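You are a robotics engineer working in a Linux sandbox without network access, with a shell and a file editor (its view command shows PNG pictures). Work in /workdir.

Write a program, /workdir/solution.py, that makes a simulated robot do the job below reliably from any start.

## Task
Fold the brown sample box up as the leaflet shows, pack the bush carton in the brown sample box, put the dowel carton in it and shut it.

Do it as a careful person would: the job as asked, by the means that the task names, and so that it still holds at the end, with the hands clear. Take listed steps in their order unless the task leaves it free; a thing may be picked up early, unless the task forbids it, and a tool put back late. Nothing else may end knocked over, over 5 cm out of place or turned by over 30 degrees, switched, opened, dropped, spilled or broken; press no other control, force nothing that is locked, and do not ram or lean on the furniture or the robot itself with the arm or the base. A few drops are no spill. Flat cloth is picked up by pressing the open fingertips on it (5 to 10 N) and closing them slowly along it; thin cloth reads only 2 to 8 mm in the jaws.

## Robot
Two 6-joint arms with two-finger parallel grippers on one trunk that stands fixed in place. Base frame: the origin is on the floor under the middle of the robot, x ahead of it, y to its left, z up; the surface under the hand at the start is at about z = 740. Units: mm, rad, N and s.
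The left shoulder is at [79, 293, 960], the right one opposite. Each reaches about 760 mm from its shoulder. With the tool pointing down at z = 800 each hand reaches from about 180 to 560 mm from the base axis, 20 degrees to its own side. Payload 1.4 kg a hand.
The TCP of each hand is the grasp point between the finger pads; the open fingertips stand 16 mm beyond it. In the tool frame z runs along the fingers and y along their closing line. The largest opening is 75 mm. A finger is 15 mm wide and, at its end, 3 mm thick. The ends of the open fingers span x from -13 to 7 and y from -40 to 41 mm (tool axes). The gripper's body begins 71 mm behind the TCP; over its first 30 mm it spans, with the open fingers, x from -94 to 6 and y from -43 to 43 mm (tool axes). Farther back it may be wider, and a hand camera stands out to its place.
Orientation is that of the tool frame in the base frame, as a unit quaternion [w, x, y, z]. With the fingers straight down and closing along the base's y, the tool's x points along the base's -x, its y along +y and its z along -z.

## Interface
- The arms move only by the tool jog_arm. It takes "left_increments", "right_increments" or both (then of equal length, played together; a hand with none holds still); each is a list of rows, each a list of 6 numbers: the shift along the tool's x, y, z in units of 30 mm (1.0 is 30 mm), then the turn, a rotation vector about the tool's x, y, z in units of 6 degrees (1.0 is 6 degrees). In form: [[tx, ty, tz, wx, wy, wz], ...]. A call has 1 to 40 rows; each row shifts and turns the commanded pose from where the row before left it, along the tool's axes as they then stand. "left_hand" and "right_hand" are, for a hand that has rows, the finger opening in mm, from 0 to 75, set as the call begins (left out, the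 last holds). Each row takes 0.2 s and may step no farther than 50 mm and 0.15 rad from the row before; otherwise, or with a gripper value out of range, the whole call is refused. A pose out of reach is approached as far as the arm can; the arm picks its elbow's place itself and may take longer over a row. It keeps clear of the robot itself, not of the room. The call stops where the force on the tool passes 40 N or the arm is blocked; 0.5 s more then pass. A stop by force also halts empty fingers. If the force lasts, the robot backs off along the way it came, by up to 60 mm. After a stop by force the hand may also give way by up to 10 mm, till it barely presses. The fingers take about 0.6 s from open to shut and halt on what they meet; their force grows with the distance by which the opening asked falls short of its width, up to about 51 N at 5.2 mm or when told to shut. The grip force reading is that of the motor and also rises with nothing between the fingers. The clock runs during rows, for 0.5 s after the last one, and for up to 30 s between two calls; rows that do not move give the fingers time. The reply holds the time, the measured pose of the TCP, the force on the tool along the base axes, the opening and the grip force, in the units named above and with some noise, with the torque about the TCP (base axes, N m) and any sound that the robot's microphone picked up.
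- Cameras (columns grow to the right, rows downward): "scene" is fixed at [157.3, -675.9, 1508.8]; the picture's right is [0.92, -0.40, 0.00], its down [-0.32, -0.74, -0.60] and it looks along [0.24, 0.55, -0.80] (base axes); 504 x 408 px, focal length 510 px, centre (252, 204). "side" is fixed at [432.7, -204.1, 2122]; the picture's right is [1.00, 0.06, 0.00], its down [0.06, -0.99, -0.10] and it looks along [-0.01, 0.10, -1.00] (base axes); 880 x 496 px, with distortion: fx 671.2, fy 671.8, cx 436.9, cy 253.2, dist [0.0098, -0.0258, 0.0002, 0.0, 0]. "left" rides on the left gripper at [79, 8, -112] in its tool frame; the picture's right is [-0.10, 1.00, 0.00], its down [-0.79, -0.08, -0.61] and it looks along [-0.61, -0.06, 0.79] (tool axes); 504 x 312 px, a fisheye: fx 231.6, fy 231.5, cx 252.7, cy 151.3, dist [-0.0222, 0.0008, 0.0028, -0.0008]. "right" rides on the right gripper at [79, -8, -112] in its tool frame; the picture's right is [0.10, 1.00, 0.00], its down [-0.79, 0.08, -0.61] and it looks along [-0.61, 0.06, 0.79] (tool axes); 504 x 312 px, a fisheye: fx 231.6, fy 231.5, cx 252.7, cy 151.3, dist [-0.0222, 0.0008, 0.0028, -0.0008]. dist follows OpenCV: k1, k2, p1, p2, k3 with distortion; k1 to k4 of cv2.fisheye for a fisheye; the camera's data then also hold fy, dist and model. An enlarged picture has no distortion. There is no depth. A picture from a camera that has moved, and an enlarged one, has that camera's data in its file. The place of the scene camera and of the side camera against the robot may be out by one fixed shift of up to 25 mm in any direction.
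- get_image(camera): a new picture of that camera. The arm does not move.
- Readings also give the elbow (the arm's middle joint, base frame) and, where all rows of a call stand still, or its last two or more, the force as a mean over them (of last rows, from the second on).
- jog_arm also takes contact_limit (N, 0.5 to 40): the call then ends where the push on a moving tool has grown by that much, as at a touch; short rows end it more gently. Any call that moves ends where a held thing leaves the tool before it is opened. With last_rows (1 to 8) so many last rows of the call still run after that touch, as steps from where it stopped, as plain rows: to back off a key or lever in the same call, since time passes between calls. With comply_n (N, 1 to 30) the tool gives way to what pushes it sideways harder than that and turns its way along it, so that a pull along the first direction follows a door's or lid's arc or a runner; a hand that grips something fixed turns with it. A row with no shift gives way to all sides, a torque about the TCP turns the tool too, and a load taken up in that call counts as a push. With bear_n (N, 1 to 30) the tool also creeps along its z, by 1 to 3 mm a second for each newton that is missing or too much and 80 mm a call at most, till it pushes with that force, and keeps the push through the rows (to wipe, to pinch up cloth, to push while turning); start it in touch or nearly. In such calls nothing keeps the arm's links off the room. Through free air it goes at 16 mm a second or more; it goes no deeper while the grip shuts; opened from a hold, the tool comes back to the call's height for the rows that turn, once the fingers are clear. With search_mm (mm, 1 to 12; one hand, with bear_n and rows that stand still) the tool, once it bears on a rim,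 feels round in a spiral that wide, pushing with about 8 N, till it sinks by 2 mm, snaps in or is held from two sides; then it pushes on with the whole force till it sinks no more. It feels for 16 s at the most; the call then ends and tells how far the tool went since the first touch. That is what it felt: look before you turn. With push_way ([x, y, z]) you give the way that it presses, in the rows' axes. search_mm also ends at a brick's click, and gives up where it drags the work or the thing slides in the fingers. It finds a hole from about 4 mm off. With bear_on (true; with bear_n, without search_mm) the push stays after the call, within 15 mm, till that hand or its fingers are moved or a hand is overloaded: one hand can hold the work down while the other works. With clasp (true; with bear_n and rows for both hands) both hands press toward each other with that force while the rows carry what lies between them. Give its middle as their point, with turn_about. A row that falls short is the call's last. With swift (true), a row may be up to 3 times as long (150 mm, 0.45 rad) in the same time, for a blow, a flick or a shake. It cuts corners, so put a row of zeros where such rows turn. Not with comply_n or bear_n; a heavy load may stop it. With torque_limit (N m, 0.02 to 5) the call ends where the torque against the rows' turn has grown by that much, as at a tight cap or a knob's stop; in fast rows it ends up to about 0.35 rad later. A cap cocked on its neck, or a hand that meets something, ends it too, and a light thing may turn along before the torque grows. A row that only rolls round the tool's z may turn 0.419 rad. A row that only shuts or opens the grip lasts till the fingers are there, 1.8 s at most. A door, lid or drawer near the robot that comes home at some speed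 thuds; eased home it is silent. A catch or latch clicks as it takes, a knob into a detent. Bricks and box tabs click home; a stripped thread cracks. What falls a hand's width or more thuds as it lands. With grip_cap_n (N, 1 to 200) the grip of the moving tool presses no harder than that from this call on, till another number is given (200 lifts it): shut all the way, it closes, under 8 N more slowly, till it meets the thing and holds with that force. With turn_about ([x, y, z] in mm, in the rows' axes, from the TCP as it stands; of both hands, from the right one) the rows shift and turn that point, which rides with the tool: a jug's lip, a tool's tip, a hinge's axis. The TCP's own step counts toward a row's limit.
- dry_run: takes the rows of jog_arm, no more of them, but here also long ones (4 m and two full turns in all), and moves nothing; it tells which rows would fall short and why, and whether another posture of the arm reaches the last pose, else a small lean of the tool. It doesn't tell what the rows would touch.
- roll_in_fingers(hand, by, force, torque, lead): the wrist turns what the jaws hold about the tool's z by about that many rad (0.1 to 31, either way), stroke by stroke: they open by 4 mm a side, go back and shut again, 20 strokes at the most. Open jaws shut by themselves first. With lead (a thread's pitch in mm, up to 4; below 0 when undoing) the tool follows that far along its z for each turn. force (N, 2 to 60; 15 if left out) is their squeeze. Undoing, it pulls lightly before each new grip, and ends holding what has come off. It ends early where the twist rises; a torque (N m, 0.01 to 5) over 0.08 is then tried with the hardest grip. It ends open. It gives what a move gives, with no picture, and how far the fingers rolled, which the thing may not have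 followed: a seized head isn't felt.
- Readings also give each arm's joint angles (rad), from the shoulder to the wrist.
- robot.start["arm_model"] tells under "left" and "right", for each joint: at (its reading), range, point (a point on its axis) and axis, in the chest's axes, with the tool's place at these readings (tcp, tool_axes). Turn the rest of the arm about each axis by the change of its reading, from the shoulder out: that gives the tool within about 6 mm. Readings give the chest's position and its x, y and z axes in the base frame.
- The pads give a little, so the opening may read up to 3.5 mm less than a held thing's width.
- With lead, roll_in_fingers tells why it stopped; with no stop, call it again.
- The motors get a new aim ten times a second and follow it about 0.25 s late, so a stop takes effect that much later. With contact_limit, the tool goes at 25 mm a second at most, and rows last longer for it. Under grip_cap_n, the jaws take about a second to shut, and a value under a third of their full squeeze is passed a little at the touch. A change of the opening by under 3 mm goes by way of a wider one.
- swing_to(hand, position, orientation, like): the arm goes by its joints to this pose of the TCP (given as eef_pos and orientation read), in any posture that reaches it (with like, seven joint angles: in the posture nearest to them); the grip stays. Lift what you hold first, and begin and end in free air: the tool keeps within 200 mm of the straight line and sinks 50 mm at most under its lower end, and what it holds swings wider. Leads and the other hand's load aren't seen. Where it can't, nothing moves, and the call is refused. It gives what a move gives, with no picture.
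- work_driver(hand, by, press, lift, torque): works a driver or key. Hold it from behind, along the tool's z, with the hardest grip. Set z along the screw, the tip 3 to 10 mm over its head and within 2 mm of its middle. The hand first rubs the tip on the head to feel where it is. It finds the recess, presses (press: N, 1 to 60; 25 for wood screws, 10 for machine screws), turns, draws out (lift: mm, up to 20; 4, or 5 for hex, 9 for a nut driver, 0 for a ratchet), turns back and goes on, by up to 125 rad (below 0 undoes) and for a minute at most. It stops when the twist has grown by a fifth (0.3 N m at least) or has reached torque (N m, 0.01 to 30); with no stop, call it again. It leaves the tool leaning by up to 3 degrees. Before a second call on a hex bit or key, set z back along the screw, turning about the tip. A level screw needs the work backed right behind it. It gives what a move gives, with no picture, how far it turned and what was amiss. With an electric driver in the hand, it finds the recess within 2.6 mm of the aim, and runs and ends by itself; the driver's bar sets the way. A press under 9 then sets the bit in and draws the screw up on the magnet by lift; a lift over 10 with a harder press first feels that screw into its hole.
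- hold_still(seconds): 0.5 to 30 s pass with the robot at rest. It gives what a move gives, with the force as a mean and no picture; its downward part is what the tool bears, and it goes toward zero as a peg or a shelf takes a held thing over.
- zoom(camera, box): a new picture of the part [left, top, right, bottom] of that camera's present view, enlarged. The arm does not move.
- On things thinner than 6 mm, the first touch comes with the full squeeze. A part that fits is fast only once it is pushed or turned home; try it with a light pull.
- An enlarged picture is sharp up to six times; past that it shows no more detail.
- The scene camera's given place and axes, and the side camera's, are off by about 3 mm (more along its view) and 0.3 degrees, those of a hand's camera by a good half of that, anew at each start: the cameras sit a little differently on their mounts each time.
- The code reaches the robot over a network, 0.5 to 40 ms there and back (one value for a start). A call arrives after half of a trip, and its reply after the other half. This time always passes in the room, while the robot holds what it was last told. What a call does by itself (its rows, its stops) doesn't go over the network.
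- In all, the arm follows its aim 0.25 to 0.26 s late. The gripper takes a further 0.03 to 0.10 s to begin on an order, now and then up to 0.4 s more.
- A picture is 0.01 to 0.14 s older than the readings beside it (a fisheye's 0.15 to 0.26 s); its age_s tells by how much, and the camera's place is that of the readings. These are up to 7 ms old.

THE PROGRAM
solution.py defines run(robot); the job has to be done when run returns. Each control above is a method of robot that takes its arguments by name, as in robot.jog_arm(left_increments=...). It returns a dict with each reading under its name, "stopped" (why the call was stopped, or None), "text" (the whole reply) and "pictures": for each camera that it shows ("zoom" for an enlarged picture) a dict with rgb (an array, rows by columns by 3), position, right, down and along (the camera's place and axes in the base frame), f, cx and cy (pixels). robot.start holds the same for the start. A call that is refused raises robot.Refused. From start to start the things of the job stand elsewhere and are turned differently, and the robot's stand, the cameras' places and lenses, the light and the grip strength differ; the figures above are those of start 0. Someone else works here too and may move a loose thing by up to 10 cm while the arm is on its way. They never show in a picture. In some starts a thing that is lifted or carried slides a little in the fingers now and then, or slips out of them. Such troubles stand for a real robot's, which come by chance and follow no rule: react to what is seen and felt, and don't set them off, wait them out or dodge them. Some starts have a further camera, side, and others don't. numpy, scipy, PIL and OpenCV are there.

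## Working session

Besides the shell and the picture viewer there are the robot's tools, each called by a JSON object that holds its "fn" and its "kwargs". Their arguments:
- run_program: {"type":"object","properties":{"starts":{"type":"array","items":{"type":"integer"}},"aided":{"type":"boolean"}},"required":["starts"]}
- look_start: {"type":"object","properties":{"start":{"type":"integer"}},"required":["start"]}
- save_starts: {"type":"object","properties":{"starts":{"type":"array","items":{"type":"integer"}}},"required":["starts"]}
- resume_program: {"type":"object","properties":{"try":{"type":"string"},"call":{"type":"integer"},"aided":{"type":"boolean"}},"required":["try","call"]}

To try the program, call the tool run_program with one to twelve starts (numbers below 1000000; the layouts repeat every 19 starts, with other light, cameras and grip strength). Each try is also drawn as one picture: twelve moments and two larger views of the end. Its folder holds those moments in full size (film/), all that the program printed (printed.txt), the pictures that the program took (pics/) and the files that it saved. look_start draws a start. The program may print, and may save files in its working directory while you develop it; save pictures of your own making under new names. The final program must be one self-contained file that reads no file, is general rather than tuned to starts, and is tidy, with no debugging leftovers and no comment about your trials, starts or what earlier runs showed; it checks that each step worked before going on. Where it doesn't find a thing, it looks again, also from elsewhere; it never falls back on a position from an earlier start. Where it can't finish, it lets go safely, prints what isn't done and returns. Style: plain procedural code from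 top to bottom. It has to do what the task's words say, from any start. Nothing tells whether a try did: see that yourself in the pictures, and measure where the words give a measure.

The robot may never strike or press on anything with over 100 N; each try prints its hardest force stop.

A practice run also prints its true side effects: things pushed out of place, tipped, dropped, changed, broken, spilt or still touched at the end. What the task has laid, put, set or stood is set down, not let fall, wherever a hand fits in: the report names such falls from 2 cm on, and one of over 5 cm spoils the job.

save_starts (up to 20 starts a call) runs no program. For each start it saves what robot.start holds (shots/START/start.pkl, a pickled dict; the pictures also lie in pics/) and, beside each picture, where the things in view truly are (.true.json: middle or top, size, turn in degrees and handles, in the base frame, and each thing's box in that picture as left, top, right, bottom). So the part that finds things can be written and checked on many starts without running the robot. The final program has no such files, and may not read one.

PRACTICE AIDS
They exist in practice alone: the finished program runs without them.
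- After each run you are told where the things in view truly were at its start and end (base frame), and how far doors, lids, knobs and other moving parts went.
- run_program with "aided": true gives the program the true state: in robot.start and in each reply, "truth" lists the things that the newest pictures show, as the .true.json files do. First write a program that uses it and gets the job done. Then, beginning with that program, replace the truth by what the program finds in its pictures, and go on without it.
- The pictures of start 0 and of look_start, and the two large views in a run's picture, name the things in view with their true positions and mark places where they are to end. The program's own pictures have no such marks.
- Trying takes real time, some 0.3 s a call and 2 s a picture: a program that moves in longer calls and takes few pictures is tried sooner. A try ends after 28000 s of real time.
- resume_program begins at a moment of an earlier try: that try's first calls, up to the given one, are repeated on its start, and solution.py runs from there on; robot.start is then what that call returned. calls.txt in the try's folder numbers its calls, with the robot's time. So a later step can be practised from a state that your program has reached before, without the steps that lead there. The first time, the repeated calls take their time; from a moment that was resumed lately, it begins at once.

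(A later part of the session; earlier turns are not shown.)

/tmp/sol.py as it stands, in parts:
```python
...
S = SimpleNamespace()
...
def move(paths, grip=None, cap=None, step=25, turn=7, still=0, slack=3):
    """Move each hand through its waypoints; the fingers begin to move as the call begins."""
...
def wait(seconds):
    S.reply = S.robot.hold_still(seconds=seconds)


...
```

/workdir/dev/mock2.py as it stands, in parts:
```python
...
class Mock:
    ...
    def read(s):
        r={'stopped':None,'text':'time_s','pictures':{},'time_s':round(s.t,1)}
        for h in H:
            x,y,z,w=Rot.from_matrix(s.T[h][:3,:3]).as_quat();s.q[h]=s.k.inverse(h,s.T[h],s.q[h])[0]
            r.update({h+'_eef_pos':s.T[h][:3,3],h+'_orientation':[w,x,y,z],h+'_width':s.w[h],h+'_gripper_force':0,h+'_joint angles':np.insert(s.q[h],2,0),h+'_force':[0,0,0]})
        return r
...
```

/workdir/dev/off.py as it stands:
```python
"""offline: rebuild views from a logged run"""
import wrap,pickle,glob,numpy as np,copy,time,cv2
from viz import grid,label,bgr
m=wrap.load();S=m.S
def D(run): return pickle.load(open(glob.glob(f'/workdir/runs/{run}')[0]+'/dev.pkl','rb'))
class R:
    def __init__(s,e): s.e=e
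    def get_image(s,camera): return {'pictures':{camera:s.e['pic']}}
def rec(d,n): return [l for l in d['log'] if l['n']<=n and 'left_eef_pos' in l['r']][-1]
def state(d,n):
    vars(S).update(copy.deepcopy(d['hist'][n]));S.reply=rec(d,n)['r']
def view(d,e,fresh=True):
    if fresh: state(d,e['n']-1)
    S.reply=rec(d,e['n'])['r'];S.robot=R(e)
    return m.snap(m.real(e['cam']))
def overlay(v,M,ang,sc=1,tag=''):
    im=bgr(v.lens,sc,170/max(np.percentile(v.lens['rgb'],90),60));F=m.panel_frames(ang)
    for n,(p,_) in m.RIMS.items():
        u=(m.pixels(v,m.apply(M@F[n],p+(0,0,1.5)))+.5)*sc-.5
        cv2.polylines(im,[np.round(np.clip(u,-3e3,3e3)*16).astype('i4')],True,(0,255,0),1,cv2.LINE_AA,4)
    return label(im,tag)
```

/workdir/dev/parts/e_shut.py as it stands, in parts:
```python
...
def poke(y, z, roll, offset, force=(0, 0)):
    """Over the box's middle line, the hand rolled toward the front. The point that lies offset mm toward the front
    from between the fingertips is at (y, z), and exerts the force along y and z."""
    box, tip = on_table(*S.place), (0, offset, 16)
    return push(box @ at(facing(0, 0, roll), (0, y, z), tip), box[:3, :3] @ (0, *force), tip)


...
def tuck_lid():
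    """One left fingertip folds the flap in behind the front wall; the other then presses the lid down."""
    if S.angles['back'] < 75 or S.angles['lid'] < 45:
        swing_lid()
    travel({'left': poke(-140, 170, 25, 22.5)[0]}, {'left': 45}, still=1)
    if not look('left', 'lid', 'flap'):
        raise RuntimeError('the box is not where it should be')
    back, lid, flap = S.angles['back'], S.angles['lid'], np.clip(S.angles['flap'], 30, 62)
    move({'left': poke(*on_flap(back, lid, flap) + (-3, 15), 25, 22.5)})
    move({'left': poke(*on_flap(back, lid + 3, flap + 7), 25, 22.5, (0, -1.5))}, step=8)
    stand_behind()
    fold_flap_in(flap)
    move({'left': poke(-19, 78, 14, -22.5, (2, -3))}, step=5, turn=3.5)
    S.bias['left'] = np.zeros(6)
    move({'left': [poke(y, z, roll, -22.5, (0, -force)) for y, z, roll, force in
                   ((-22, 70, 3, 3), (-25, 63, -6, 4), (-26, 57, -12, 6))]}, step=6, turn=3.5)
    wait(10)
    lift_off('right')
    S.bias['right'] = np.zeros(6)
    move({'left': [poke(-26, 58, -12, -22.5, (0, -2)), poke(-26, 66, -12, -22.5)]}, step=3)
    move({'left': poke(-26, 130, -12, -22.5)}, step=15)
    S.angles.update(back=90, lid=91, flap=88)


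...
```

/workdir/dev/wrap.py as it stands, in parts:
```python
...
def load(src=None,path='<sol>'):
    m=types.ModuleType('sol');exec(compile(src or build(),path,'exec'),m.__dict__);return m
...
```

```bash
cd /workdir/dev; python3 mock3.py 6 raise_back,pack_bush,pack_dowel,shut_box '(372,-8,177)' "{'near side':89,'far side':89,'front':90,'top':80,'inner':100,'back':0,'flap':38,'near wing':88,'far wing':88}" 2>&1 | head -50; grep -n "def tuck_lid" -A32 ../runs/070_start10/sol.py; cat tr.py
```

```text
6 raise_back True t 60 calls 26 [372.  -8. 177.]
6 pack_bush True t 76 calls 39 [372.  -8. 177.]
6 pack_dowel True t 95 calls 52 [372.  -8. 177.]
  TIGHT 74 -17 ('other',) ['shut_box', 'attempt', 'tuck_lid']
  TIGHT 76 -30 ('other',) ['attempt', 'tuck_lid', 'lift_off']
  TIGHT 77 -30 ('other',) ['shut_box', 'attempt', 'tuck_lid']
tuck_lid: the left hand cannot reach its goal
  TIGHT 79 -67 ('joint', 'left') ['shut_box', 'attempt', 'retreat']
  TIGHT 81 -17 ('other',) ['shut_box', 'attempt', 'retreat']
see_box: the left hand cannot reach its goal
  TIGHT 100 -14 ('other',) ['shut_box', 'attempt', 'tuck_lid']
  TIGHT 102 -26 ('other',) ['attempt', 'tuck_lid', 'lift_off']
  TIGHT 103 -26 ('other',) ['shut_box', 'attempt', 'tuck_lid']
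tuck_lid: the left hand cannot reach its goal
could not draw back: the left hand cannot reach its goal
  TIGHT 106 -21 ('other',) ['shut_box', 'attempt', 'retreat']
  TIGHT 135 -17 ('other',) ['shut_box', 'attempt', 'tuck_lid']
  TIGHT 137 -30 ('other',) ['attempt', 'tuck_lid', 'lift_off']
  TIGHT 138 -30 ('other',) ['shut_box', 'attempt', 'tuck_lid']
tuck_lid: the left hand cannot reach its goal
  TIGHT 140 -67 ('joint', 'left') ['shut_box', 'attempt', 'retreat']
  TIGHT 142 -17 ('other',) ['shut_box', 'attempt', 'retreat']
see_box: the left hand cannot reach its goal
  TIGHT 161 -14 ('other',) ['shut_box', 'attempt', 'tuck_lid']
  TIGHT 163 -26 ('other',) ['attempt', 'tuck_lid', 'lift_off']
  TIGHT 164 -26 ('other',) ['shut_box', 'attempt', 'tuck_lid']
tuck_lid: the left hand cannot reach its goal
could not draw back: the left hand cannot reach its goal
  TIGHT 167 -21 ('other',) ['shut_box', 'attempt', 'retreat']
  TIGHT 196 -17 ('other',) ['shut_box', 'attempt', 'tuck_lid']
  TIGHT 198 -30 ('other',) ['attempt', 'tuck_lid', 'lift_off']
  TIGHT 199 -30 ('other',) ['shut_box', 'attempt', 'tuck_lid']
tuck_lid: the left hand cannot reach its goal
  TIGHT 201 -67 ('joint', 'left') ['shut_box', 'attempt', 'retreat']
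  TIGHT 203 -17 ('other',) ['shut_box', 'attempt', 'retreat']
6 shut_box False t 368 calls 203 [371. -35. 177.]
1506:def tuck_lid():
1507-    """One left fingertip folds the flap in behind the front wall; the other then presses the lid down."""
1508-    if S.angles['back'] < 75 or S.angles['lid'] < 45:
1509-        swing_lid()
1510-    travel({'left': poke(-140, 170, 25, 22.5)[0]}, {'left': 45}, still=1)
1511-    if not look('left', 'lid', 'flap'):
1512-        raise RuntimeError('the box is not where it should be')
1513-    back, lid, flap = S.angles['back'], S.angles['lid'], np.clip(S.angles['flap'], 30, 62)
1514-    move({'left': poke(*on_flap(back, lid, flap) + (-3, 15), 25, 22.5)})
1515-    move({'left': poke(*on_flap(back, lid + 3, flap + 7), 25, 22.5, (0, -1.5))}, step=8)
1516-    stand_behind()
1517-    fold_flap_in(flap)
1518-    move({'left': [poke(y, z, roll, -22.5, force) for y, z, roll, force in
1519-                   ((-26, 81, 20, (2, -3)), (-30, 75, 12, (1, -4)), (-34, 68, 5, (0, -5)))]}, step=6, turn=3.5)
1520-    S.bias['left'] = np.zeros(6)
1521-    move({'left': [poke(-38, 62, 0, -22.5, (0, -6)), poke(-40, 58, -5, -22.5, (0, -10))]}, step=6, turn=3.5)
1522-    wait(10)
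1523-    lift_off('right')
1524-    S.bias['right'] = np.zeros(6)
1525-    move({'left': [poke(-40, 59, -5, -22.5, (0, -2)), poke(-40, 66, -5, -22.5)]}, step=3)
1526-    move({'left': poke(-40, 130, -5, -22.5)}, step=15)
1527-    S.angles.update(back=90, lid=90, flap=90)
1528-
1529-
1530-def press_home():
1531-    """Press the lid's front edge down, and then the rolled front wall, which the pinches have loosened."""
1532-    for y, z, force in ((-54, 54, 8), (-73, 57, 20)):
1533-        hold_down('left', on_table(*S.place) @ at(facing(-90), (0, y, z)), force)
1534-        wait(4)
1535-        lift_off('left')
1536-    S.angles.update(back=90, lid=90)
1537-
1538-
"""trace of a run: tr.py RUN first last  (true angles that changed, tips, width, grip)"""
import sys
from off import *
d=D(sys.argv[1]);a,b=int(sys.argv[2]),int(sys.argv[3]);last={};lp=None
def short(n): return ''.join(w[0] for w in n.split()[:-1])+n.split()[-1][:4]
for l in d['log']:
    if l['n'] not in d['hist'] : continue
    side=d['hist'][l['n']].get('side',1)
    p,ang,c,tilt=wrap.truth(l['r'].get('truth'),side)
    if a<=l['n']<=b and l['name']!='get_image':
        state(d,l['n']);out=[]
        for h in m.HANDS:
            if m.real(h)+'_increments' in l['args']:
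                T=m.where(h);B=m.on_table(*(S.place));w=m.reading(h,'width')
                tp=m.apply(m.inv(B)@T,[(0,-w/2,16),(0,w/2,16)]).round().astype(int)
                out.append(f"{h[0]} {tp[0]}{tp[1] if w>3 else ''} w{w:.0f} G{m.reading(h,'gripper_force'):.0f} F{np.linalg.norm(m.reading(h,'force')):.0f}")
        ch=' '.join(f'{short(k)}:{v:.0f}' for k,v in ang.items() if abs(v-last.get(k,0))>=1.5)
        mv='' if p is None or (lp is not None and abs(p-lp).max()<1.5) else str(p.round().astype(int))
        if mv: lp=p
        print(l['n'],[f for f in l['stack'] if f not in('move','play','wait','attempt')][-1],*out,ch,mv,f'tilt{tilt:.0f}'*(tilt>1.5),(l['r'].get('stopped') or '')[:60])
        last.update({k:v for k,v in ang.items() if abs(v-last.get(k,0))>=1.5})
    elif l['n']<a: last.update(ang)
```

```bash
cd /workdir/dev; for s in 10 11 12; do echo == $s; python3 - <<E
import wrap,pickle
d=pickle.load(open('/workdir/runs/070_start$s/dev.pkl','rb'));print(d['marks'],d['log'][-1]['n'])
E
done; python3 tr.py 070_start10 440 600 | grep -n "tuck_lid\|fold\|stand_behind\|lift_off\|press" | tail -28 | cut -c1-190
```

```text
== 10
{'find_blank': 0, 'park_cartons': 12, 'lay_out_blank': 20, 'fold_sides': 50, 'fold_ears': 205, 'fold_front': 328, 'crease_lid': 415, 'raise_back': 714, 'pack_bush': 732, 'pack_dowel': 746, 'shut_box': 760} 808
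== 11
{'find_blank': 0, 'park_cartons': 12, 'lay_out_blank': 30, 'fold_sides': 60, 'fold_ears': 195, 'fold_front': 319, 'crease_lid': 378, 'raise_back': 676, 'pack_bush': 694, 'pack_dowel': 708, 'shut_box': 722} 781
== 12
{'find_blank': 0, 'park_cartons': 12, 'lay_out_blank': 42, 'fold_sides': 72, 'fold_ears': 207, 'fold_front': 330, 'crease_lid': 360, 'raise_back': 785, 'pack_bush': 803, 'pack_dowel': 817, 'shut_box': 831} 879
```

```bash
cd /workdir/dev; python3 tr.py 070_start10 770 800 | cut -c1-200; python3 tr.py 070_start12 848 872 | cut -c1-200
```

```text
770 swing_lid l [ -2 -59  74][ -2 -79  51] w30 G0 F2  [381 -15 177]  
771 swing_lid r [  0  -2 121] w0 G44 F3 lid:50   
772 swing_lid l [  0 -98 188][   0 -139  169] w45 G0 F5 r [ -2   6 113] w0 G43 F1 lid:52   
773 travel l [  0 -98 188][   0 -139  169] w45 G0 F1    
775 tuck_lid l [  0 -24 182][  0 -64 163] w45 G0 F7    
776 tuck_lid l [  0 -25 156][  0 -66 138] w45 G0 F2 flap:53   
777 travel r [ -2  70 147] w0 G44 F4    
778 travel r [ -1 100  93] w0 G44 F5    
779 stand_behind r [-2 85 19] w0 G44 F1    
780 stand_behind r [ 4 82 -4] w0 G44 F14    
781 fold l [  0 -26 147][  0 -67 128] w45 G0 F4 back:85 lid:60 flap:61   
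782 fold l [ -1 -19 136][ -1 -60 117] w45 G1 F3 lid:63 flap:75 [381 -19 177]  
783 fold l [ -1 -16 128][ -1 -57 109] w45 G2 F5 lid:65 flap:88   
784 fold l [ -1 -11 121][ -1 -52 101] w45 G1 F5 flap:102   
785 fold l [ -1  -9 108][ -1 -49  88] w45 G1 F4 lid:67 flap:112   
786 fold l [ -1  -8 102][ -1 -48  82] w45 G1 F4 lid:69 flap:116   
787 fold l [ -1 -12  91][ -1 -53  71] w45 G3 F3 lid:74 flap:114   
788 tuck_lid l [  0 -31  74][  1 -74  60] w45 G0 F2 back:90 lid:82 flap:96 [379 -15 177]  stopped in row 4 (left hand): the held thing left the tool; 
789 tuck_lid l [  4 -48  60][  4 -93  58] w44 G0 F6 r [ 4 81 -4] w0 G43 F17 lid:88 flap:92 [377   1 177]  
790 tuck_lid l [  4 -45  54][  3 -89  58] w45 G0 F8 lid:92 flap:88   
791 tuck_lid    
792 lift_off r [ 5 79 60] w0 G44 F3    
793 tuck_lid l [  2 -43  61][  2 -87  66] w45 G0 F2    
794 tuck_lid l [  2 -42 124][  2 -87 128] w45 G0 F2    
795 travel r [ 76 361 175] w0 G44 F5    
796 travel l [  2 -74 131][   2 -146  113] w75 G0 F3    
798 travel l [  0 -56 128] w0 G43 F3    
799 hold_down l [  4 -56  52] w0 G44 F8    
800 press_home    
848 travel r [ -2  73 145] w0 G38 F1  [371 -21 177]  
849 travel r [ -2 101  91] w0 G38 F2    
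850 stand_behind r [-2 86 18] w0 G38 F2    
851 stand_behind r [ 3 82 -2] w0 G38 F15    
852 fold l [  0 -28 148][  0 -69 130] w45 G0 F3 back:84 lid:62 flap:52   
853 fold l [  0 -19 136][  0 -60 117] w45 G1 F5 lid:63 flap:73 [371 -25 177]  
854 fold l [  0 -14 130][  0 -54 110] w45 G2 F5 flap:89   
855 fold l [ -1  -8 123][ -1 -48 103] w45 G1 F5 flap:105   
856 fold l [  0  -7 112][ -1 -47  91] w45 G1 F5 lid:65 flap:112   
857 fold l [  0  -8 102][  0 -48  81] w45 G2 F4 lid:69 flap:114   
858 fold l [ -1 -13  89][ -1 -53  68] w45 G2 F4 back:86 lid:76 flap:111 [371 -27 176]  
859 tuck_lid l [ -2 -31  76][ -1 -73  60] w45 G0 F1 back:90 lid:81 flap:96 [371 -20 176]  stopped in row 4 (left hand): the held thing left the tool; 
860 tuck_lid l [  2 -55  58][  2 -99  58] w44 G0 F8 r [ 4 82 -2] w0 G37 F16 lid:89 flap:91 [370   2 176]  
861 tuck_lid l [  2 -50  52][  2 -94  58] w45 G0 F8 lid:93 flap:88   
862 tuck_lid    
863 lift_off r [ 3 79 60] w0 G38 F3    
864 tuck_lid l [  1 -44  62][  1 -89  66] w45 G0 F2    
865 tuck_lid l [  1 -43 123][  0 -87 128] w45 G0 F2    
866 travel r [ 65 357 174] w0 G38 F5    
867 travel l [  0 -75 131][   0 -147  113] w75 G0 F1    
869 travel l [  1 -55 126] w0 G35 F5    
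870 hold_down l [  2 -54  51] w0 G35 F9    
871 press_home    
872 lift_off l [  1 -56 120] w0 G35 F5    
```

```bash
cd /workdir/dev; python3 - <<'E'
p='parts/e_shut.py';s=open(p).read()
a=s.index("    move({'left': poke(-19, 78, 14, -22.5, (2, -3))}")
b=s.index("    S.angles.update(back=90, lid=91, flap=88)")
s=s[:a]+"""    S.bias['left'] = np.zeros(6)
    move({'left': poke(-19, 79, 11, -22.5, (1, -3))}, step=5, turn=3.5)
    move({'left': poke(-20, 77, 8, -37.5, (0, -3))}, {'left': 75}, step=6)
    move({'left': [poke(-23, 68, 3, -37.5, (0, -4)), poke(-26, 57, 0, -37.5, (0, -8))]}, step=6, turn=3.5)
    wait(10)
    S.bias['right'] = np.zeros(6)
    move({'right': [poke(83, 6, -18, 0), poke(110, 70, -22, 0)]})
    move({'left': [poke(-26, 58, 0, -37.5, (0, -2)), poke(-26, 66, 0, -37.5)]}, step=3)
    move({'left': poke(-30, 130, 4, -37.5)}, step=15)
"""+s[b:]
open(p,'w').write(s)
E
A="{'near side':89,'far side':89,'front':90,'top':80,'inner':100,'back':0,'flap':38,'near wing':88,'far wing':88}"
python3 mock3.py 6 raise_back,pack_bush,pack_dowel,shut_box '(372,-8,177)' "$A" 2>&1 | head -20;python3 mock3.py 15 raise_back,pack_bush,pack_dowel,shut_box '(385,-25,177)' "$A" 2>&1 | head -20; python3 mock3.py 6 shut_box '(360,-35,174)' "$A" 2>&1 | head -20; python3 mock3.py 6 shut_box '(390,10,182)' "$A" 2>&1 | head -20
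```

```text
6 raise_back True t 60 calls 26 [372.  -8. 177.]
6 pack_bush True t 76 calls 39 [372.  -8. 177.]
6 pack_dowel True t 95 calls 52 [372.  -8. 177.]
6 shut_box True t 152 calls 81 [371. -35. 177.]
15 raise_back True t 60 calls 26 [385. -25. 177.]
15 pack_bush True t 78 calls 39 [385. -25. 177.]
15 pack_dowel True t 97 calls 52 [385. -25. 177.]
15 shut_box True t 154 calls 81 [384. -51. 177.]
  TIGHT 6 -12 ('table', 'right') ['attempt', 'tuck_lid', 'swing_lid']
6 shut_box True t 59 calls 31 [357. -61. 174.]
  TIGHT 6 -12 ('table', 'right') ['attempt', 'tuck_lid', 'swing_lid']
6 shut_box True t 60 calls 31 [391. -16. 182.]
```

```bash
cd /workdir; cat solution.py
```

```text
import sys; sys.path.insert(0,'/workdir/dev')
import wrap
def run(robot):
    wrap.job(robot,['find_blank','park_cartons','lay_out_blank','fold_sides','fold_ears','fold_front','crease_lid','raise_back','pack_bush','pack_dowel','shut_box'],fails=6)
```

{"fn": "run_program", "kwargs": {"starts": [13,14,15,16], "aided": true}}

```text
start 13: the program ran to its end; ended at 1619 s after 1005 calls; force stops 0; side effects: none; picture: runs/071_start13/film.png
truly, at the start (base frame, mm): brown sample box middle [360.0, -174.0, 741.0], turned 163.0 degrees; bush carton middle [451.0, 91.0, 748.0], turned 111.0 degrees; brown sample box inside top [360.0, -176.0, 743.0], turned 163.0 degrees; dowel carton middle [587.0, 146.0, 748.0], turned -130.0 degrees; brown sample box back wall middle [330.0, -274.0, 741.0], turned to -0.0 degrees (shut 90.0, open 0.0); brown sample box right side middle [247.0, -139.0, 741.0], turned to -0.0 degrees (shut 90.0, open 0.0); brown sample box front wall middle [391.0, -75.0, 741.0], turned to -0.0 degrees (shut 90.0, open 0.0); brown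 sample box left side middle [474.0, -209.0, 741.0], turned to -0.0 degrees (shut 90.0, open 0.0); brown sample box right back ear middle [216.0, -237.0, 741.0], turned to 0.0 degrees (shut 90.0, open 0.0); brown sample box wall top middle [400.0, -45.0, 741.0], turned to -0.0 degrees (shut 90.0, open 0.0); brown sample box right front ear middle [277.0, -41.0, 741.0], turned to -0.0 degrees (shut 90.0, open 0.0); brown sample box left back ear middle [444.0, -307.0, 741.0], turned to 0.0 degrees (shut 90.0, open 0.0); brown sample box left front ear middle [504.0, -111.0, 741.0], turned to -0.0 degrees (shut 90.0, open 0.0); brown sample box inner wall middle [409.0, -16.0, 741.0], turned to -0.0 degrees (shut 90.0, open 0.0); brown sample box lid middle [300.0, -368.0, 741.0], turned to -0.0 degrees (shut 90.0, open 0.0); brown sample box right lid wing middle [196.0, -340.0, 741.0], turned to 0.0 degrees (shut 90.0, open 0.0)
truly, at the end (base frame, mm): brown sample box middle [375.0, -10.0, 741.0], turned 177.0 degrees; bush carton middle [409.0, -9.0, 751.0], turned 87.0 degrees; brown sample box inside top [375.0, -12.0, 743.0], turned 177.0 degrees; dowel carton middle [341.0, -5.0, 751.0], turned 87.0 degrees; brown sample box wall top middle [379.0, 63.0, 797.0], turned to 79.4 degrees (shut 90.0, open 0.0); brown sample box front wall middle [380.0, 67.0, 769.0], turned to 89.6 degrees (shut 90.0, open 0.0); brown sample box inner wall middle [379.0, 60.0, 771.0], turned to 99.7 degrees (shut 90.0, open 0.0); brown sample box lid flap middle [379.0, 55.0, 768.0], turned to 86.1 degrees (shut 90.0, open 0.0); brown sample box left front ear middle [442.0, 60.0, 769.0], turned to 89.6 degrees (shut 90.0, open 0.0); brown sample box right front ear middle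 [317.0, 67.0, 769.0], turned to 89.6 degrees (shut 90.0, open 0.0); brown sample box lid middle [375.0, -17.0, 794.0], turned to 93.8 degrees (shut 90.0, open 0.0); brown sample box right lid wing middle [290.0, -9.0, 773.0], turned to 93.3 degrees (shut 90.0, open 0.0); brown sample box left lid wing middle [463.0, -19.0, 773.0], turned to 88.1 degrees (shut 90.0, open 0.0); brown sample box left side middle [467.0, -15.0, 769.0], turned to 89.6 degrees (shut 90.0, open 0.0); brown sample box right side middle [284.0, -5.0, 769.0], turned to 89.6 degrees (shut 90.0, open 0.0); brown sample box back wall middle [371.0, -87.0, 769.0], turned to 88.4 degrees (shut 90.0, open 0.0)
truly, parts that move: brown sample box back wall turns from 90 (shut) to 0 (open) degrees: -0 at the start, -1.2 to 90.4 on the way, 88.4 at the end; brown sample box right side turns from 90 (shut) to 0 (open) degrees: -0 at the start, -0 to 140.3 on the way, 89.6 at the end; brown sample box front wall turns from 90 (shut) to 0 (open) degrees: -0 at the start, -1 to 90.8 on the way, 89.6 at the end; brown sample box left side turns from 90 (shut) to 0 (open) degrees: -0 at the start, -0 to 137.7 on the way, 89.6 at the end; brown sample box right back ear turns from 90 (shut) to 0 (open) degrees: 0 at the start, -8.6 to 150.9 on the way, 89.5 at the end; brown sample box wall top turns from 90 (shut) to 0 (open) degrees: -0 at the start, -1.8 to 81.6 on the way, 79.4 at the end; brown sample box right front ear turns from 90 (shut) to 0 (open) degrees: -0 at the start, -8.4 to 137.4 on the way, 89.6 at the end; brown sample box left back ear turns from 90 (shut) to 0 (open) degrees: 0 at the start, -4.1 to 153.5 on the way, 89.5 at the end
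== find_blank True call 12 t9 [ 360 -174  163]
== park_cartons True call 38 t46 [ 360 -174  163]
== lay_out_blank True call 68 t88 [350 -42 180]
  [80] ['attempt', 'lift'] stopped in row 3 (right hand): the held thing left the tool; the commanded pose is now the measured one
  [126] ['attempt', 'lift'] stopped in row 3 (right hand): the held thing left the tool; the commanded pose is now the measured one
  [140] ['attempt', 'lift'] stopped in row 2 (right hand): the held thing left the tool; the commanded pose is now the measured one
== fold_sides True call 511 t749 [436 -35 173]
  [529] ['attempt', 'fold'] stopped in row 1 (right hand): the held thing left the tool; the commanded pose is now the measured one
  [563] ['attempt', 'lift'] stopped in row 2 (left hand): the held thing left the tool; the commanded pose is now the measured one
  [594] ['attempt', 'lift'] stopped in row 2 (left hand): the held thing left the tool; the commanded pose is now the measured one
  [610] ['raise_panel', 'attempt'] stopped in row 1 (left hand): the held thing left the tool; the commanded pose is now the measured one
  [612] ['raise_panel', 'attempt'] stopped in row 1 (left hand): the held thing left the tool; the commanded pose is now the measured one
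  [633] ['fold', 'fold_ear'] stopped in row 3 (left hand): the held thing left the tool; the commanded pose is now the measured one
== fold_ears True call 654 t1018 [375 -37 176]
  [679] ['roll_front', 'lock_front'] heard: click, click
== fold_front True call 686 t1088 [376 -34 176]
  [699] ['attempt', 'lift'] stopped in row 4 (right hand): the held thing left the tool; the commanded pose is now the measured one
  [728] ['attempt', 'lift'] stopped in row 2 (right hand): the held thing left the tool; the commanded pose is now the measured one
  [801] ['attempt', 'lift'] stopped in row 1 (right hand): the held thing left the tool; the commanded pose is now the measured one
== crease_lid True call 917 t1457 [375  -8 177]
== raise_back True call 945 t1521 [375  -8 177]
== pack_bush True call 959 t1540 [375  -8 177]
== pack_dowel True call 973 t1559 [375  -8 177]
== shut_box True call 1005 t1620 [375 -10 177]
wall 1303 near side:90 far side:90 near front ear:90 far front ear:90 front:90 top:79 inner:100 back:88 lid:94 near wing:93 far wing:88 flap:86

start 14: the program ran to its end; ended at 1234 s after 725 calls; force stops 0; side effects: none; picture: runs/071_start14/film.png
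truly, at the start (base frame, mm): brown sample box middle [411.0, -92.0, 741.0], turned -162.0 degrees; bush carton middle [638.0, 313.0, 748.0], turned -8.0 degrees; brown sample box inside top [412.0, -94.0, 743.0], turned -162.0 degrees; dowel carton middle [485.0, 258.0, 748.0], turned 49.0 degrees; brown sample box right lid wing middle [374.0, -322.0, 741.0], turned to 0.0 degrees (shut 90.0, open 0.0); brown sample box lid flap middle [505.0, -375.0, 741.0], turned to 0.0 degrees (shut 90.0, open 0.0); brown sample box lid middle [475.0, -285.0, 741.0], turned to 0.0 degrees (shut 90.0, open 0.0); brown sample box right back ear middle [330.0, -227.0, 741.0], turned to 0.0 degrees (shut 90.0, open 0.0); brown sample box back wall middle [444.0, -191.0, 741.0], turned to -0.0 degrees (shut 90.0, open 0.0); brown sample box left lid wing middle [579.0, -254.0, 741.0], turned to 0.0 degrees (shut 90.0, open 0.0); brown sample box right side middle [298.0, -130.0, 741.0], turned to -0.0 degrees (shut 90.0, open 0.0); brown sample box left back ear middle [556.0, -152.0, 741.0], turned to 0.0 degrees (shut 90.0, open 0.0)
truly, at the end (base frame, mm): brown sample box middle [369.0, -25.0, 741.0], turned 177.0 degrees; bush carton middle [494.0, 309.0, 748.0], turned -8.0 degrees; brown sample box inside top [368.0, -27.0, 743.0], turned 177.0 degrees; dowel carton middle [309.0, 248.0, 748.0], turned 1.0 degrees; brown sample box inner wall middle [376.0, 131.0, 762.0], turned to 48.8 degrees (shut 90.0, open 0.0); brown sample box right front ear middle [307.0, 56.0, 771.0], turned to 79.4 degrees (shut 90.0, open 0.0); brown sample box left front ear middle [438.0, 49.0, 772.0], turned to 80.5 degrees (shut 90.0, open 0.0); brown sample box wall top middle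 [375.0, 110.0, 742.0], turned to -0.2 degrees (shut 90.0, open 0.0); brown sample box front wall middle [374.0, 79.0, 742.0], turned to 0.1 degrees (shut 90.0, open 0.0); brown sample box right side middle [275.0, -21.0, 769.0], turned to 84.9 degrees (shut 90.0, open 0.0); brown sample box left side middle [463.0, -30.0, 769.0], turned to 83.7 degrees (shut 90.0, open 0.0); brown sample box right back ear middle [300.0, -96.0, 772.0], turned to 88.7 degrees (shut 90.0, open 0.0); brown sample box left back ear middle [430.0, -102.0, 772.0], turned to 90.3 degrees (shut 90.0, open 0.0); brown sample box back wall middle [363.0, -130.0, 742.0], turned to 0.0 degrees (shut 90.0, open 0.0); brown sample box lid flap middle [354.0, -323.0, 742.0], turned to 0.1 degrees (shut 90.0, open 0.0); brown sample box right lid wing middle [251.0, -227.0, 742.0], turned to 0.1 degrees (shut 90.0, open 0.0)
truly, parts that move: brown sample box right lid wing turns from 90 (shut) to 0 (open) degrees: 0 at the start, 0 to 0.2 on the way, 0.1 at the end; brown sample box lid flap turns from 90 (shut) to 0 (open) degrees: 0 at the start, 0 to 0.1 on the way, 0.1 at the end; brown sample box lid turns from 90 (shut) to 0 (open) degrees: 0 at the start, -0.3 to 1 on the way, -0 at the end; brown sample box right back ear turns from 90 (shut) to 0 (open) degrees: 0 at the start, -11.2 to 151.6 on the way, 88.7 at the end; brown sample box back wall turns from 90 (shut) to 0 (open) degrees: -0 at the start, -1.4 to 1.6 on the way, 0 at the end; brown sample box left lid wing turns from 90 (shut) to 0 (open) degrees: 0 at the start, 0 to 0.3 on the way, 0.2 at the end; brown sample box right side turns from 90 (shut) to 0 (open) degrees: -0 at the start, -0 to 141.5 on the way, 84.9 at the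 end; brown sample box left back ear turns from 90 (shut) to 0 (open) degrees: 0 at the start, -11.1 to 153.8 on the way, 90.3 at the end
== find_blank True call 12 t9 [411 -92 198]
== park_cartons True call 29 t39 [411 -92 198]
== lay_out_blank True call 59 t79 [347 -47 184]
  [85] ['raise_panel', 'attempt'] stopped in row 1 (right hand): the held thing left the tool; the commanded pose is now the measured one
  [107] ['attempt', 'lift'] stopped in row 2 (right hand): the held thing left the tool; the commanded pose is now the measured one
== fold_sides True call 524 t799 [397 -33 175]
  [556] ['fold', 'fold_ear'] stopped in row 4 (right hand): the held thing left the tool; the commanded pose is now the measured one
  [609] ['raise_panel', 'attempt'] stopped in row 1 (left hand): the held thing left the tool; the commanded pose is now the measured one
  [611] ['raise_panel', 'attempt'] stopped in row 1 (left hand): the held thing left the tool; the commanded pose is now the measured one
  [614] ['attempt', 'lift'] stopped in row 2 (left hand): the held thing left the tool; the commanded pose is now the measured one
  [645] ['fold', 'fold_ear'] stopped in row 20 (left hand): the held thing left the tool; the commanded pose is now the measured one
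== fold_ears True call 653 t1046 [369 -25 176]
== fold_front False call 725 t1234 [369 -25 177]
wall 948 near side:85 far side:84 near front ear:79 far front ear:80 near back ear:89 far back ear:90 front:0 top:-0 inner:49 back:0 near wing:0 flap:0

start 15: the program ran to its end; ended at 65 s after 48 calls; force stops 0; side effects: none; picture: runs/071_start15/film.png
truly, at the start (base frame, mm): brown sample box middle [425.0, -182.0, 741.0], turned -12.0 degrees; bush carton middle [401.0, 164.0, 748.0], turned 53.0 degrees; brown sample box inside top [425.0, -181.0, 743.0], turned -12.0 degrees; dowel carton middle [608.0, 138.0, 748.0], turned -26.0 degrees; brown sample box left side middle [308.0, -158.0, 741.0], turned to -0.0 degrees (shut 90.0, open 0.0); brown sample box left front ear middle [287.0, -258.0, 741.0], turned to -0.0 degrees (shut 90.0, open 0.0); brown sample box left back ear middle [330.0, -57.0, 741.0], turned to 0.0 degrees (shut 90.0, open 0.0); brown sample box front wall middle [403.0, -284.0, 741.0], turned to -0.0 degrees (shut 90.0, open 0.0); brown sample box wall top middle [397.0, -314.0, 741.0], turned to -0.0 degrees (shut 90.0, open 0.0); brown sample box back wall middle [446.0, -80.0, 741.0], turned to -0.0 degrees (shut 90.0, open 0.0); brown sample box inner wall middle [391.0, -344.0, 741.0], turned to -0.0 degrees (shut 90.0, open 0.0); brown sample box left lid wing middle [362.0, 42.0, 741.0], turned to 0.0 degrees (shut 90.0, open 0.0); brown sample box right side middle [541.0, -207.0, 741.0], turned to -0.0 degrees (shut 90.0, open 0.0); brown sample box lid middle [467.0, 17.0, 741.0], turned to 0.0 degrees (shut 90.0, open 0.0); brown sample box right front ear middle [520.0, -307.0, 741.0],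 turned to -0.0 degrees (shut 90.0, open 0.0); brown sample box right back ear middle [562.0, -107.0, 741.0], turned to 0.0 degrees (shut 90.0, open 0.0)
truly, at the end (base frame, mm): brown sample box middle [425.0, -182.0, 741.0], turned -12.0 degrees; bush carton middle [287.0, 19.0, 748.0], turned 90.0 degrees; brown sample box inside top [425.0, -181.0, 743.0], turned -12.0 degrees; dowel carton middle [608.0, 138.0, 748.0], turned -26.0 degrees; brown sample box left lid wing middle [362.0, 42.0, 741.0], turned to 0.0 degrees (shut 90.0, open 0.0); brown sample box left back ear middle [330.0, -57.0, 741.0], turned to 0.0 degrees (shut 90.0, open 0.0); brown sample box left side middle [308.0, -158.0, 741.0], turned to -0.0 degrees (shut 90.0, open 0.0); brown sample box lid middle [467.0, 17.0, 741.0], turned to 0.0 degrees (shut 90.0, open 0.0); brown sample box left front ear middle [287.0, -258.0, 741.0], turned to -0.0 degrees (shut 90.0, open 0.0); brown sample box back wall middle [446.0, -80.0, 741.0], turned to -0.0 degrees (shut 90.0, open 0.0); brown sample box front wall middle [403.0, -284.0, 741.0], turned to -0.0 degrees (shut 90.0, open 0.0); brown sample box wall top middle [397.0, -314.0, 741.0], turned to -0.0 degrees (shut 90.0, open 0.0); brown sample box lid flap middle [486.0, 109.0, 741.0], turned to 0.0 degrees (shut 90.0, open 0.0); brown sample box inner wall middle [391.0, -344.0, 741.0], turned to -0.0 degrees (shut 90.0, open 0.0); brown sample box right side middle [541.0, -207.0, 741.0], turned to -0.0 degrees (shut 90.0, open 0.0); brown sample box right front ear middle [520.0, -307.0, 741.0], turned to -0.0 degrees (shut 90.0, open 0.0)
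truly, parts that move: brown sample box left side turns from 90 (shut) to 0 (open) degrees: -0 at the start, -0 to -0 on the way, -0 at the end; brown sample box left front ear turns from 90 (shut) to 0 (open) degrees: -0 at the start, -0 to -0 on the way, -0 at the end; brown sample box left back ear turns from 90 (shut) to 0 (open) degrees: 0 at the start, 0 to 0 on the way, 0 at the end; brown sample box front wall turns from 90 (shut) to 0 (open) degrees: -0 at the start, -0 to -0 on the way, -0 at the end; brown sample box wall top turns from 90 (shut) to 0 (open) degrees: -0 at the start, -0 to -0 on the way, -0 at the end; brown sample box back wall turns from 90 (shut) to 0 (open) degrees: -0 at the start, -0 to -0 on the way, -0 at the end; brown sample box inner wall turns from 90 (shut) to 0 (open) degrees: -0 at the start, -0 to -0 on the way, -0 at the end; brown sample box left lid wing turns from 90 (shut) to 0 (open) degrees: 0 at the start, 0 to 0 on the way, 0 at the end
r arm; short by 10.0 mm and 0.0 rad)
move_carton: a row fell short
  [32] ['attempt', 'retreat'] left hand out of reach, approached as far as the arm can: row 1 (row 1: the arm would meet the other arm; short by 17.0 mm and 0.0 rad)
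could not draw back: a row fell short
  [33] ['see_carton', 'travel'] right hand out of reach, approached as far as the arm can: row 1 (row 1: the arm would meet the other arm; short by 32.0 mm and 0.14 rad)
move_carton: a row fell short
  [35] ['attempt', 'retreat'] left hand out of reach, approached as far as the arm can: row 1 (row 1: the arm would meet the other arm; short by 25.0 mm and 0.0 rad)
could not draw back: a row fell short
  [36] ['see_carton', 'travel'] right hand out of reach, approached as far as the arm can: row 1 (row 1: the arm would meet the other arm; short by 32.0 mm and 0.14 rad)
move_carton: a row fell short
  [38] ['attempt', 'retreat'] left hand out of reach, approached as far as the arm can: row 1 (row 1: the arm would meet the other arm; short by 25.0 mm and 0.0 rad)
could not draw back: a row fell short
  [39] ['see_carton', 'travel'] right hand out of reach, approached as far as the arm can: row 1 (row 1: the arm would meet the other arm; short by 32.0 mm and 0.14 rad)
move_carton: a row fell short
  [41] ['attempt', 'retreat'] left hand out of reach, approached as far as the arm can: row 1 (row 1: the arm would meet the other arm; short by 25.0 mm and 0.0 rad)
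could not draw back: a row fell short
  [42] ['see_carton', 'travel'] right hand out of reach, approached as far as the arm can: row 1 (row 1: the arm would meet the other arm; short by 31.0 mm and 0.14 rad)
move_carton: a row fell short
  [44] ['attempt', 'retreat'] left hand out of reach, approached as far as the arm can: row 1 (row 1: the arm would meet the other arm; short by 25.0 mm and 0.0 rad)
could not draw back: a row fell short
  [45] ['see_carton', 'travel'] right hand out of reach, approached as far as the arm can: row 1 (row 1: the arm would meet the other arm; short by 32.0 mm and 0.14 rad)
move_carton: a row fell short
  [47] ['attempt', 'retreat'] left hand out of reach, approached as far as the arm can: row 1 (row 1: the arm would meet the other arm; short by 24.0 mm and 0.0 rad)
could not draw back: a row fell short
  [48] ['see_carton', 'travel'] right hand out of reach, approached as far as the arm can: row 1 (row 1: the arm would meet the other arm; short by 32.0 mm and 0.14 rad)
move_carton: a row fell short
ABORT 48

start 16: the program ran to its end; ended at 1660 s after 1037 calls; force stops 3, the hardest at 40 N; side effects: none; picture: runs/071_start16/film.png
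truly, at the start (base frame, mm): brown sample box middle [335.0, -211.0, 741.0], turned 158.0 degrees; bush carton middle [443.0, 118.0, 748.0], turned -102.0 degrees; brown sample box inside top [335.0, -212.0, 743.0], turned 158.0 degrees; dowel carton middle [605.0, 48.0, 748.0], turned 36.0 degrees; brown sample box front wall middle [375.0, -114.0, 741.0], turned to -0.0 degrees (shut 90.0, open 0.0); brown sample box wall top middle [387.0, -86.0, 741.0], turned to -0.0 degrees (shut 90.0, open 0.0); brown sample box left side middle [445.0, -256.0, 741.0], turned to -0.0 degrees (shut 90.0, open 0.0); brown sample box right side middle [225.0, -165.0, 741.0], turned to -0.0 degrees (shut 90.0, open 0.0); brown sample box inner wall middle [398.0, -58.0, 741.0], turned to -0.0 degrees (shut 90.0, open 0.0); brown sample box back wall middle [295.0, -307.0, 741.0], turned to -0.0 degrees (shut 90.0, open 0.0); brown sample box left front ear middle [484.0, -162.0, 741.0], turned to -0.0 degrees (shut 90.0, open 0.0); brown sample box right front ear middle [264.0, -71.0, 741.0], turned to -0.0 degrees (shut 90.0, open 0.0); brown sample box left back ear middle [406.0, -351.0, 741.0], turned to 0.0 degrees (shut 90.0, open 0.0); brown sample box right back ear middle [186.0, -260.0, 741.0], turned to 0.0 degrees (shut 90.0, open 0.0); brown sample box lid middle [257.0, -399.0, 741.0], turned to 0.0 degrees (shut 90.0, open 0.0); brown sample box left lid wing middle [356.0, -443.0, 741.0], turned to 0.0 degrees (shut 90.0, open 0.0)
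truly, at the end (base frame, mm): brown sample box middle [377.0, -7.0, 741.0], turned 177.0 degrees; bush carton middle [410.0, -4.0, 751.0], turned 87.0 degrees; dowel carton middle [342.0, -5.0, 751.0], turned -93.0 degrees; brown sample box wall top middle [381.0, 66.0, 797.0], turned to 78.6 degrees (shut 90.0, open 0.0); brown sample box front wall middle [381.0, 70.0, 769.0], turned to 89.6 degrees (shut 90.0, open 0.0); brown sample box inner wall middle [381.0, 63.0, 771.0], turned to 100.5 degrees (shut 90.0, open 0.0); brown sample box lid flap middle [381.0, 59.0, 768.0], turned to 86.5 degrees (shut 90.0, open 0.0); brown sample box right front ear middle [319.0, 69.0, 769.0], turned to 89.6 degrees (shut 90.0, open 0.0); brown sample box left front ear middle [443.0, 63.0, 769.0], turned to 89.6 degrees (shut 90.0, open 0.0); brown sample box lid middle [377.0, -13.0, 794.0], turned to 93.5 degrees (shut 90.0, open 0.0); brown sample box right lid wing middle [290.0, -6.0, 773.0], turned to 88.1 degrees (shut 90.0, open 0.0); brown sample box right side middle [286.0, -2.0, 769.0], turned to 89.6 degrees (shut 90.0, open 0.0); brown sample box left lid wing middle [465.0, -15.0, 773.0], turned to 88.4 degrees (shut 90.0, open 0.0); brown sample box left side middle [469.0, -11.0, 769.0], turned to 89.6 degrees (shut 90.0, open 0.0); brown sample box back wall middle [374.0, -84.0, 769.0], turned to 88.7 degrees (shut 90.0, open 0.0); brown sample box right back ear middle [312.0, -77.0, 769.0], turned to 89.5 degrees (shut 90.0, open 0.0)
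truly, parts that move: brown sample box front wall turns from 90 (shut) to 0 (open) degrees: -0 at the start, -2.5 to 90.7 on the way, 89.6 at the end; brown sample box wall top turns from 90 (shut) to 0 (open) degrees: -0 at the start, -1.4 to 81.2 on the way, 78.6 at the end; brown sample box left side turns from 90 (shut) to 0 (open) degrees: -0 at the start, -0 to 142.6 on the way, 89.6 at the end; brown sample box right side turns from 90 (shut) to 0 (open) degrees: -0 at the start, -0 to 141.2 on the way, 89.6 at the end; brown sample box inner wall turns from 90 (shut) to 0 (open) degrees: -0 at the start, -0.1 to 125.1 on the way, 100.5 at the end; brown sample box back wall turns from 90 (shut) to 0 (open) degrees: -0 at the start, -0.4 to 90.5 on the way, 88.7 at the end; brown sample box left front ear turns from 90 (shut) to 0 (open) degrees: -0 at the start, -13.4 to 138.6 on the way, 89.6 at the end; brown sample box right front ear turns from 90 (shut) to 0 (open) degrees: -0 at the start, -10.4 to 137.4 on the way, 89.6 at the end
t at 40 N (the readings are from after the stop); the commanded pose is now the measured one
flatten: stopped in row 1 (right hand): the force on the tool passed its limit at 40 N (the readings are from after the stop); the commanded pose is now the measured one
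== fold_sides True call 486 t726 [416 -30 173]
  [518] ['fold', 'fold_ear'] stopped in row 4 (right hand): the held thing left the tool; the commanded pose is now the measured one
  [587] ['attempt', 'lift'] stopped in row 2 (left hand): the held thing left the tool; the commanded pose is now the measured one
  [589] ['attempt', 'lift'] stopped in row 3 (left hand): the held thing left the tool; the commanded pose is now the measured one
  [605] ['fold', 'fold_ear'] stopped in row 4 (left hand): the held thing left the tool; the commanded pose is now the measured one
== fold_ears True call 626 t980 [374 -32 174]
  [651] ['roll_front', 'lock_front'] heard: click, click
== fold_front True call 658 t1050 [373 -29 176]
  [697] ['raise_panel', 'attempt'] stopped in row 1 (right hand): the held thing left the tool; the commanded pose is now the measured one
  [719] ['attempt', 'lift'] stopped in row 1 (right hand): the held thing left the tool; the commanded pose is now the measured one
  [770] ['raise_panel', 'attempt'] stopped in row 1 (right hand): the force on the tool passed its limit at 40 N (the readings are from after the stop); the commanded pose is now the measured one
lift: stopped in row 1 (right hand): the force on the tool passed its limit at 40 N (the readings are from after the stop); the commanded pose is now the measured one
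  [782] ['attempt', 'lift'] stopped in row 2 (right hand): the held thing left the tool; the commanded pose is now the measured one
  [811] ['raise_panel', 'attempt'] stopped in row 1 (right hand): the force on the tool passed its limit at 40 N (the readings are from after the stop); the commanded pose is now the measured one
lift: stopped in row 1 (right hand): the force on the tool passed its limit at 40 N (the readings are from after the stop); the commanded pose is now the measured one
== crease_lid True call 949 t1498 [377  -6 177]
== raise_back True call 977 t1562 [377  -6 177]
== pack_bush True call 991 t1580 [377  -6 177]
== pack_dowel True call 1005 t1600 [377  -6 177]
== shut_box True call 1037 t1660 [377  -7 177]
wall 1328 near side:90 far side:90 near front ear:90 far front ear:90 front:90 top:79 inner:100 back:89 lid:94 near wing:88 far wing:88 flap:86
```

```bash
cd /workdir; cd dev; python3 tr.py 071_start14 653 700 | cut -c1-190; head -40 ../runs/071_start15/printed.txt | cut -c1-220; cat ../runs/071_start15/notes.txt | head -20
```

```text
654 travel l [  56 -218   74] w0 G36 F4  [369 -25 176]  
655 travel r [ 3 48 70] w0 G37 F4    
656 hold_down r [ 2 46  4] w0 G37 F17    
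657 cage_front l [ 55 -69  66] w0 G36 F4 inne:48   
658 cage_front    
659 cage_front l [ 57 -62  87] w0 G36 F3    
660 cage_front l [ 57 -60  82][  58 -119   66] w60 G0 F2    
661 cage_front l [ 55 -60  85][  55 -102   43] w60 G0 F1    
662 cage_front l [ 56 -53  80][ 56 -82  48] w43 G0 F2 nfear:82   
663 cage_front l [ 56 -34  49][ 56 -78  48] w43 G0 F9 nfear:86   
664 cage_front l [ 50 -34  18][ 50 -77  18] w43 G0 F2 ffear:82   
665 lock_front l [ 50 -69  14] w2 G53 F6 nside:85 nfear:91 ffear:90   
666 roll_front l [ 56 -31  20][ 56 -91  19] w60 G0 F3 nfear:79 ffear:80   
667 roll_front l [ 56 -31 102][ 56 -89  87] w60 G0 F5    
668 lift_off r [ 2 43 71] w0 G37 F2    
669 travel r [ 57 361 228] w0 G37 F3    
670 travel l [  39 -109  104][ -36 -109  104] w75 G0 F1    
672 travel l [  54 -218   74] w0 G39 F1  [368 -27 177]  
673 travel r [-5 47 75] w0 G37 F1    
674 hold_down r [ 4 50  4] w0 G38 F19    
675 cage_front l [ 55 -70  67] w0 G38 F1    
676 cage_front    
677 cage_front l [ 56 -62  86] w0 G39 F8    
678 cage_front l [ 57 -61  82][  57 -119   66] w60 G0 F2    
679 cage_front l [ 56 -61  85][  56 -103   43] w60 G0 F1    
680 cage_front l [ 56 -54  79][ 56 -83  48] w43 G0 F1    
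681 cage_front l [ 56 -35  48][ 56 -78  48] w43 G0 F10 nside:83 nfear:82   
682 cage_front l [ 49 -36  17][ 49 -79  17] w43 G0 F9    
683 lock_front l [ 49 -68  14] w2 G52 F5 nside:85 nfear:90 ffear:88   
684 roll_front l [ 55 -32  18][ 55 -92  19] w60 G0 F3 nfear:79 ffear:80   
685 roll_front l [ 56 -32 102][ 56 -90  87] w60 G0 F4    
686 lift_off r [-1 46 69] w0 G37 F4    
687 travel r [ 66 362 231] w0 G38 F2    
688 travel l [  38 -110  103][ -36 -111  102] w74 G0 F1    
690 travel l [  54 -219   73] w0 G38 F4    
691 travel r [-4 46 74] w0 G37 F3    
692 hold_down r [ 1 50  4] w0 G37 F18    
693 cage_front l [ 55 -69  67] w0 G38 F4    
694 cage_front    
695 cage_front l [ 55 -62  86] w0 G38 F4    
696 cage_front l [ 57 -62  83][  58 -119   67] w60 G0 F1    
697 cage_front l [ 56 -60  85][  56 -102   42] w60 G0 F6    
698 cage_front l [ 56 -53  80][ 56 -82  48] w43 G0 F2    
699 cage_front l [ 55 -35  48][ 55 -78  48] w43 G0 F9    
700 cage_front l [ 50 -35  19][ 50 -78  19] w43 G0 F2    
== find_blank True call 12 t9 [425 182 192]
  [30] ['move_carton', 'set_down'] left hand out of reach, approached as far as the arm can: row 2 (row 2: the arm would meet the other arm; short by 10.0 mm and 0.0 rad)
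move_carton: a row fell short
  [32] ['attempt', 'retreat'] left hand out of reach, approached as far as the arm can: row 1 (row 1: the arm would meet the other arm; short by 17.0 mm and 0.0 rad)
could not draw back: a row fell short
  [33] ['see_carton', 'travel'] right hand out of reach, approached as far as the arm can: row 1 (row 1: the arm would meet the other arm; short by 32.0 mm and 0.14 rad)
move_carton: a row fell short
  [35] ['attempt', 'retreat'] left hand out of reach, approached as far as the arm can: row 1 (row 1: the arm would meet the other arm; short by 25.0 mm and 0.0 rad)
could not draw back: a row fell short
  [36] ['see_carton', 'travel'] right hand out of reach, approached as far as the arm can: row 1 (row 1: the arm would meet the other arm; short by 32.0 mm and 0.14 rad)
move_carton: a row fell short
  [38] ['attempt', 'retreat'] left hand out of reach, approached as far as the arm can: row 1 (row 1: the arm would meet the other arm; short by 25.0 mm and 0.0 rad)
could not draw back: a row fell short
  [39] ['see_carton', 'travel'] right hand out of reach, approached as far as the arm can: row 1 (row 1: the arm would meet the other arm; short by 32.0 mm and 0.14 rad)
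move_carton: a row fell short
  [41] ['attempt', 'retreat'] left hand out of reach, approached as far as the arm can: row 1 (row 1: the arm would meet the other arm; short by 25.0 mm and 0.0 rad)
could not draw back: a row fell short
  [42] ['see_carton', 'travel'] right hand out of reach, approached as far as the arm can: row 1 (row 1: the arm would meet the other arm; short by 31.0 mm and 0.14 rad)
move_carton: a row fell short
  [44] ['attempt', 'retreat'] left hand out of reach, approached as far as the arm can: row 1 (row 1: the arm would meet the other arm; short by 25.0 mm and 0.0 rad)
could not draw back: a row fell short
  [45] ['see_carton', 'travel'] right hand out of reach, approached as far as the arm can: row 1 (row 1: the arm would meet the other arm; short by 32.0 mm and 0.14 rad)
move_carton: a row fell short
  [47] ['attempt', 'retreat'] left hand out of reach, approached as far as the arm can: row 1 (row 1: the arm would meet the other arm; short by 24.0 mm and 0.0 rad)
could not draw back: a row fell short
  [48] ['see_carton', 'travel'] right hand out of reach, approached as far as the arm can: row 1 (row 1: the arm would meet the other arm; short by 32.0 mm and 0.14 rad)
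move_carton: a row fell short
ABORT 48
14 t13 carton bush r True [ 402 -161  127] [ 1.3  2.5 -0.1]
20 t30 carton bush r False [ 389 -207  115] [ 1.   1.9 -0.3]
23 t42 carton bush r True [ 388 -209  116] [ 0.5 -0.4  0.6]
```

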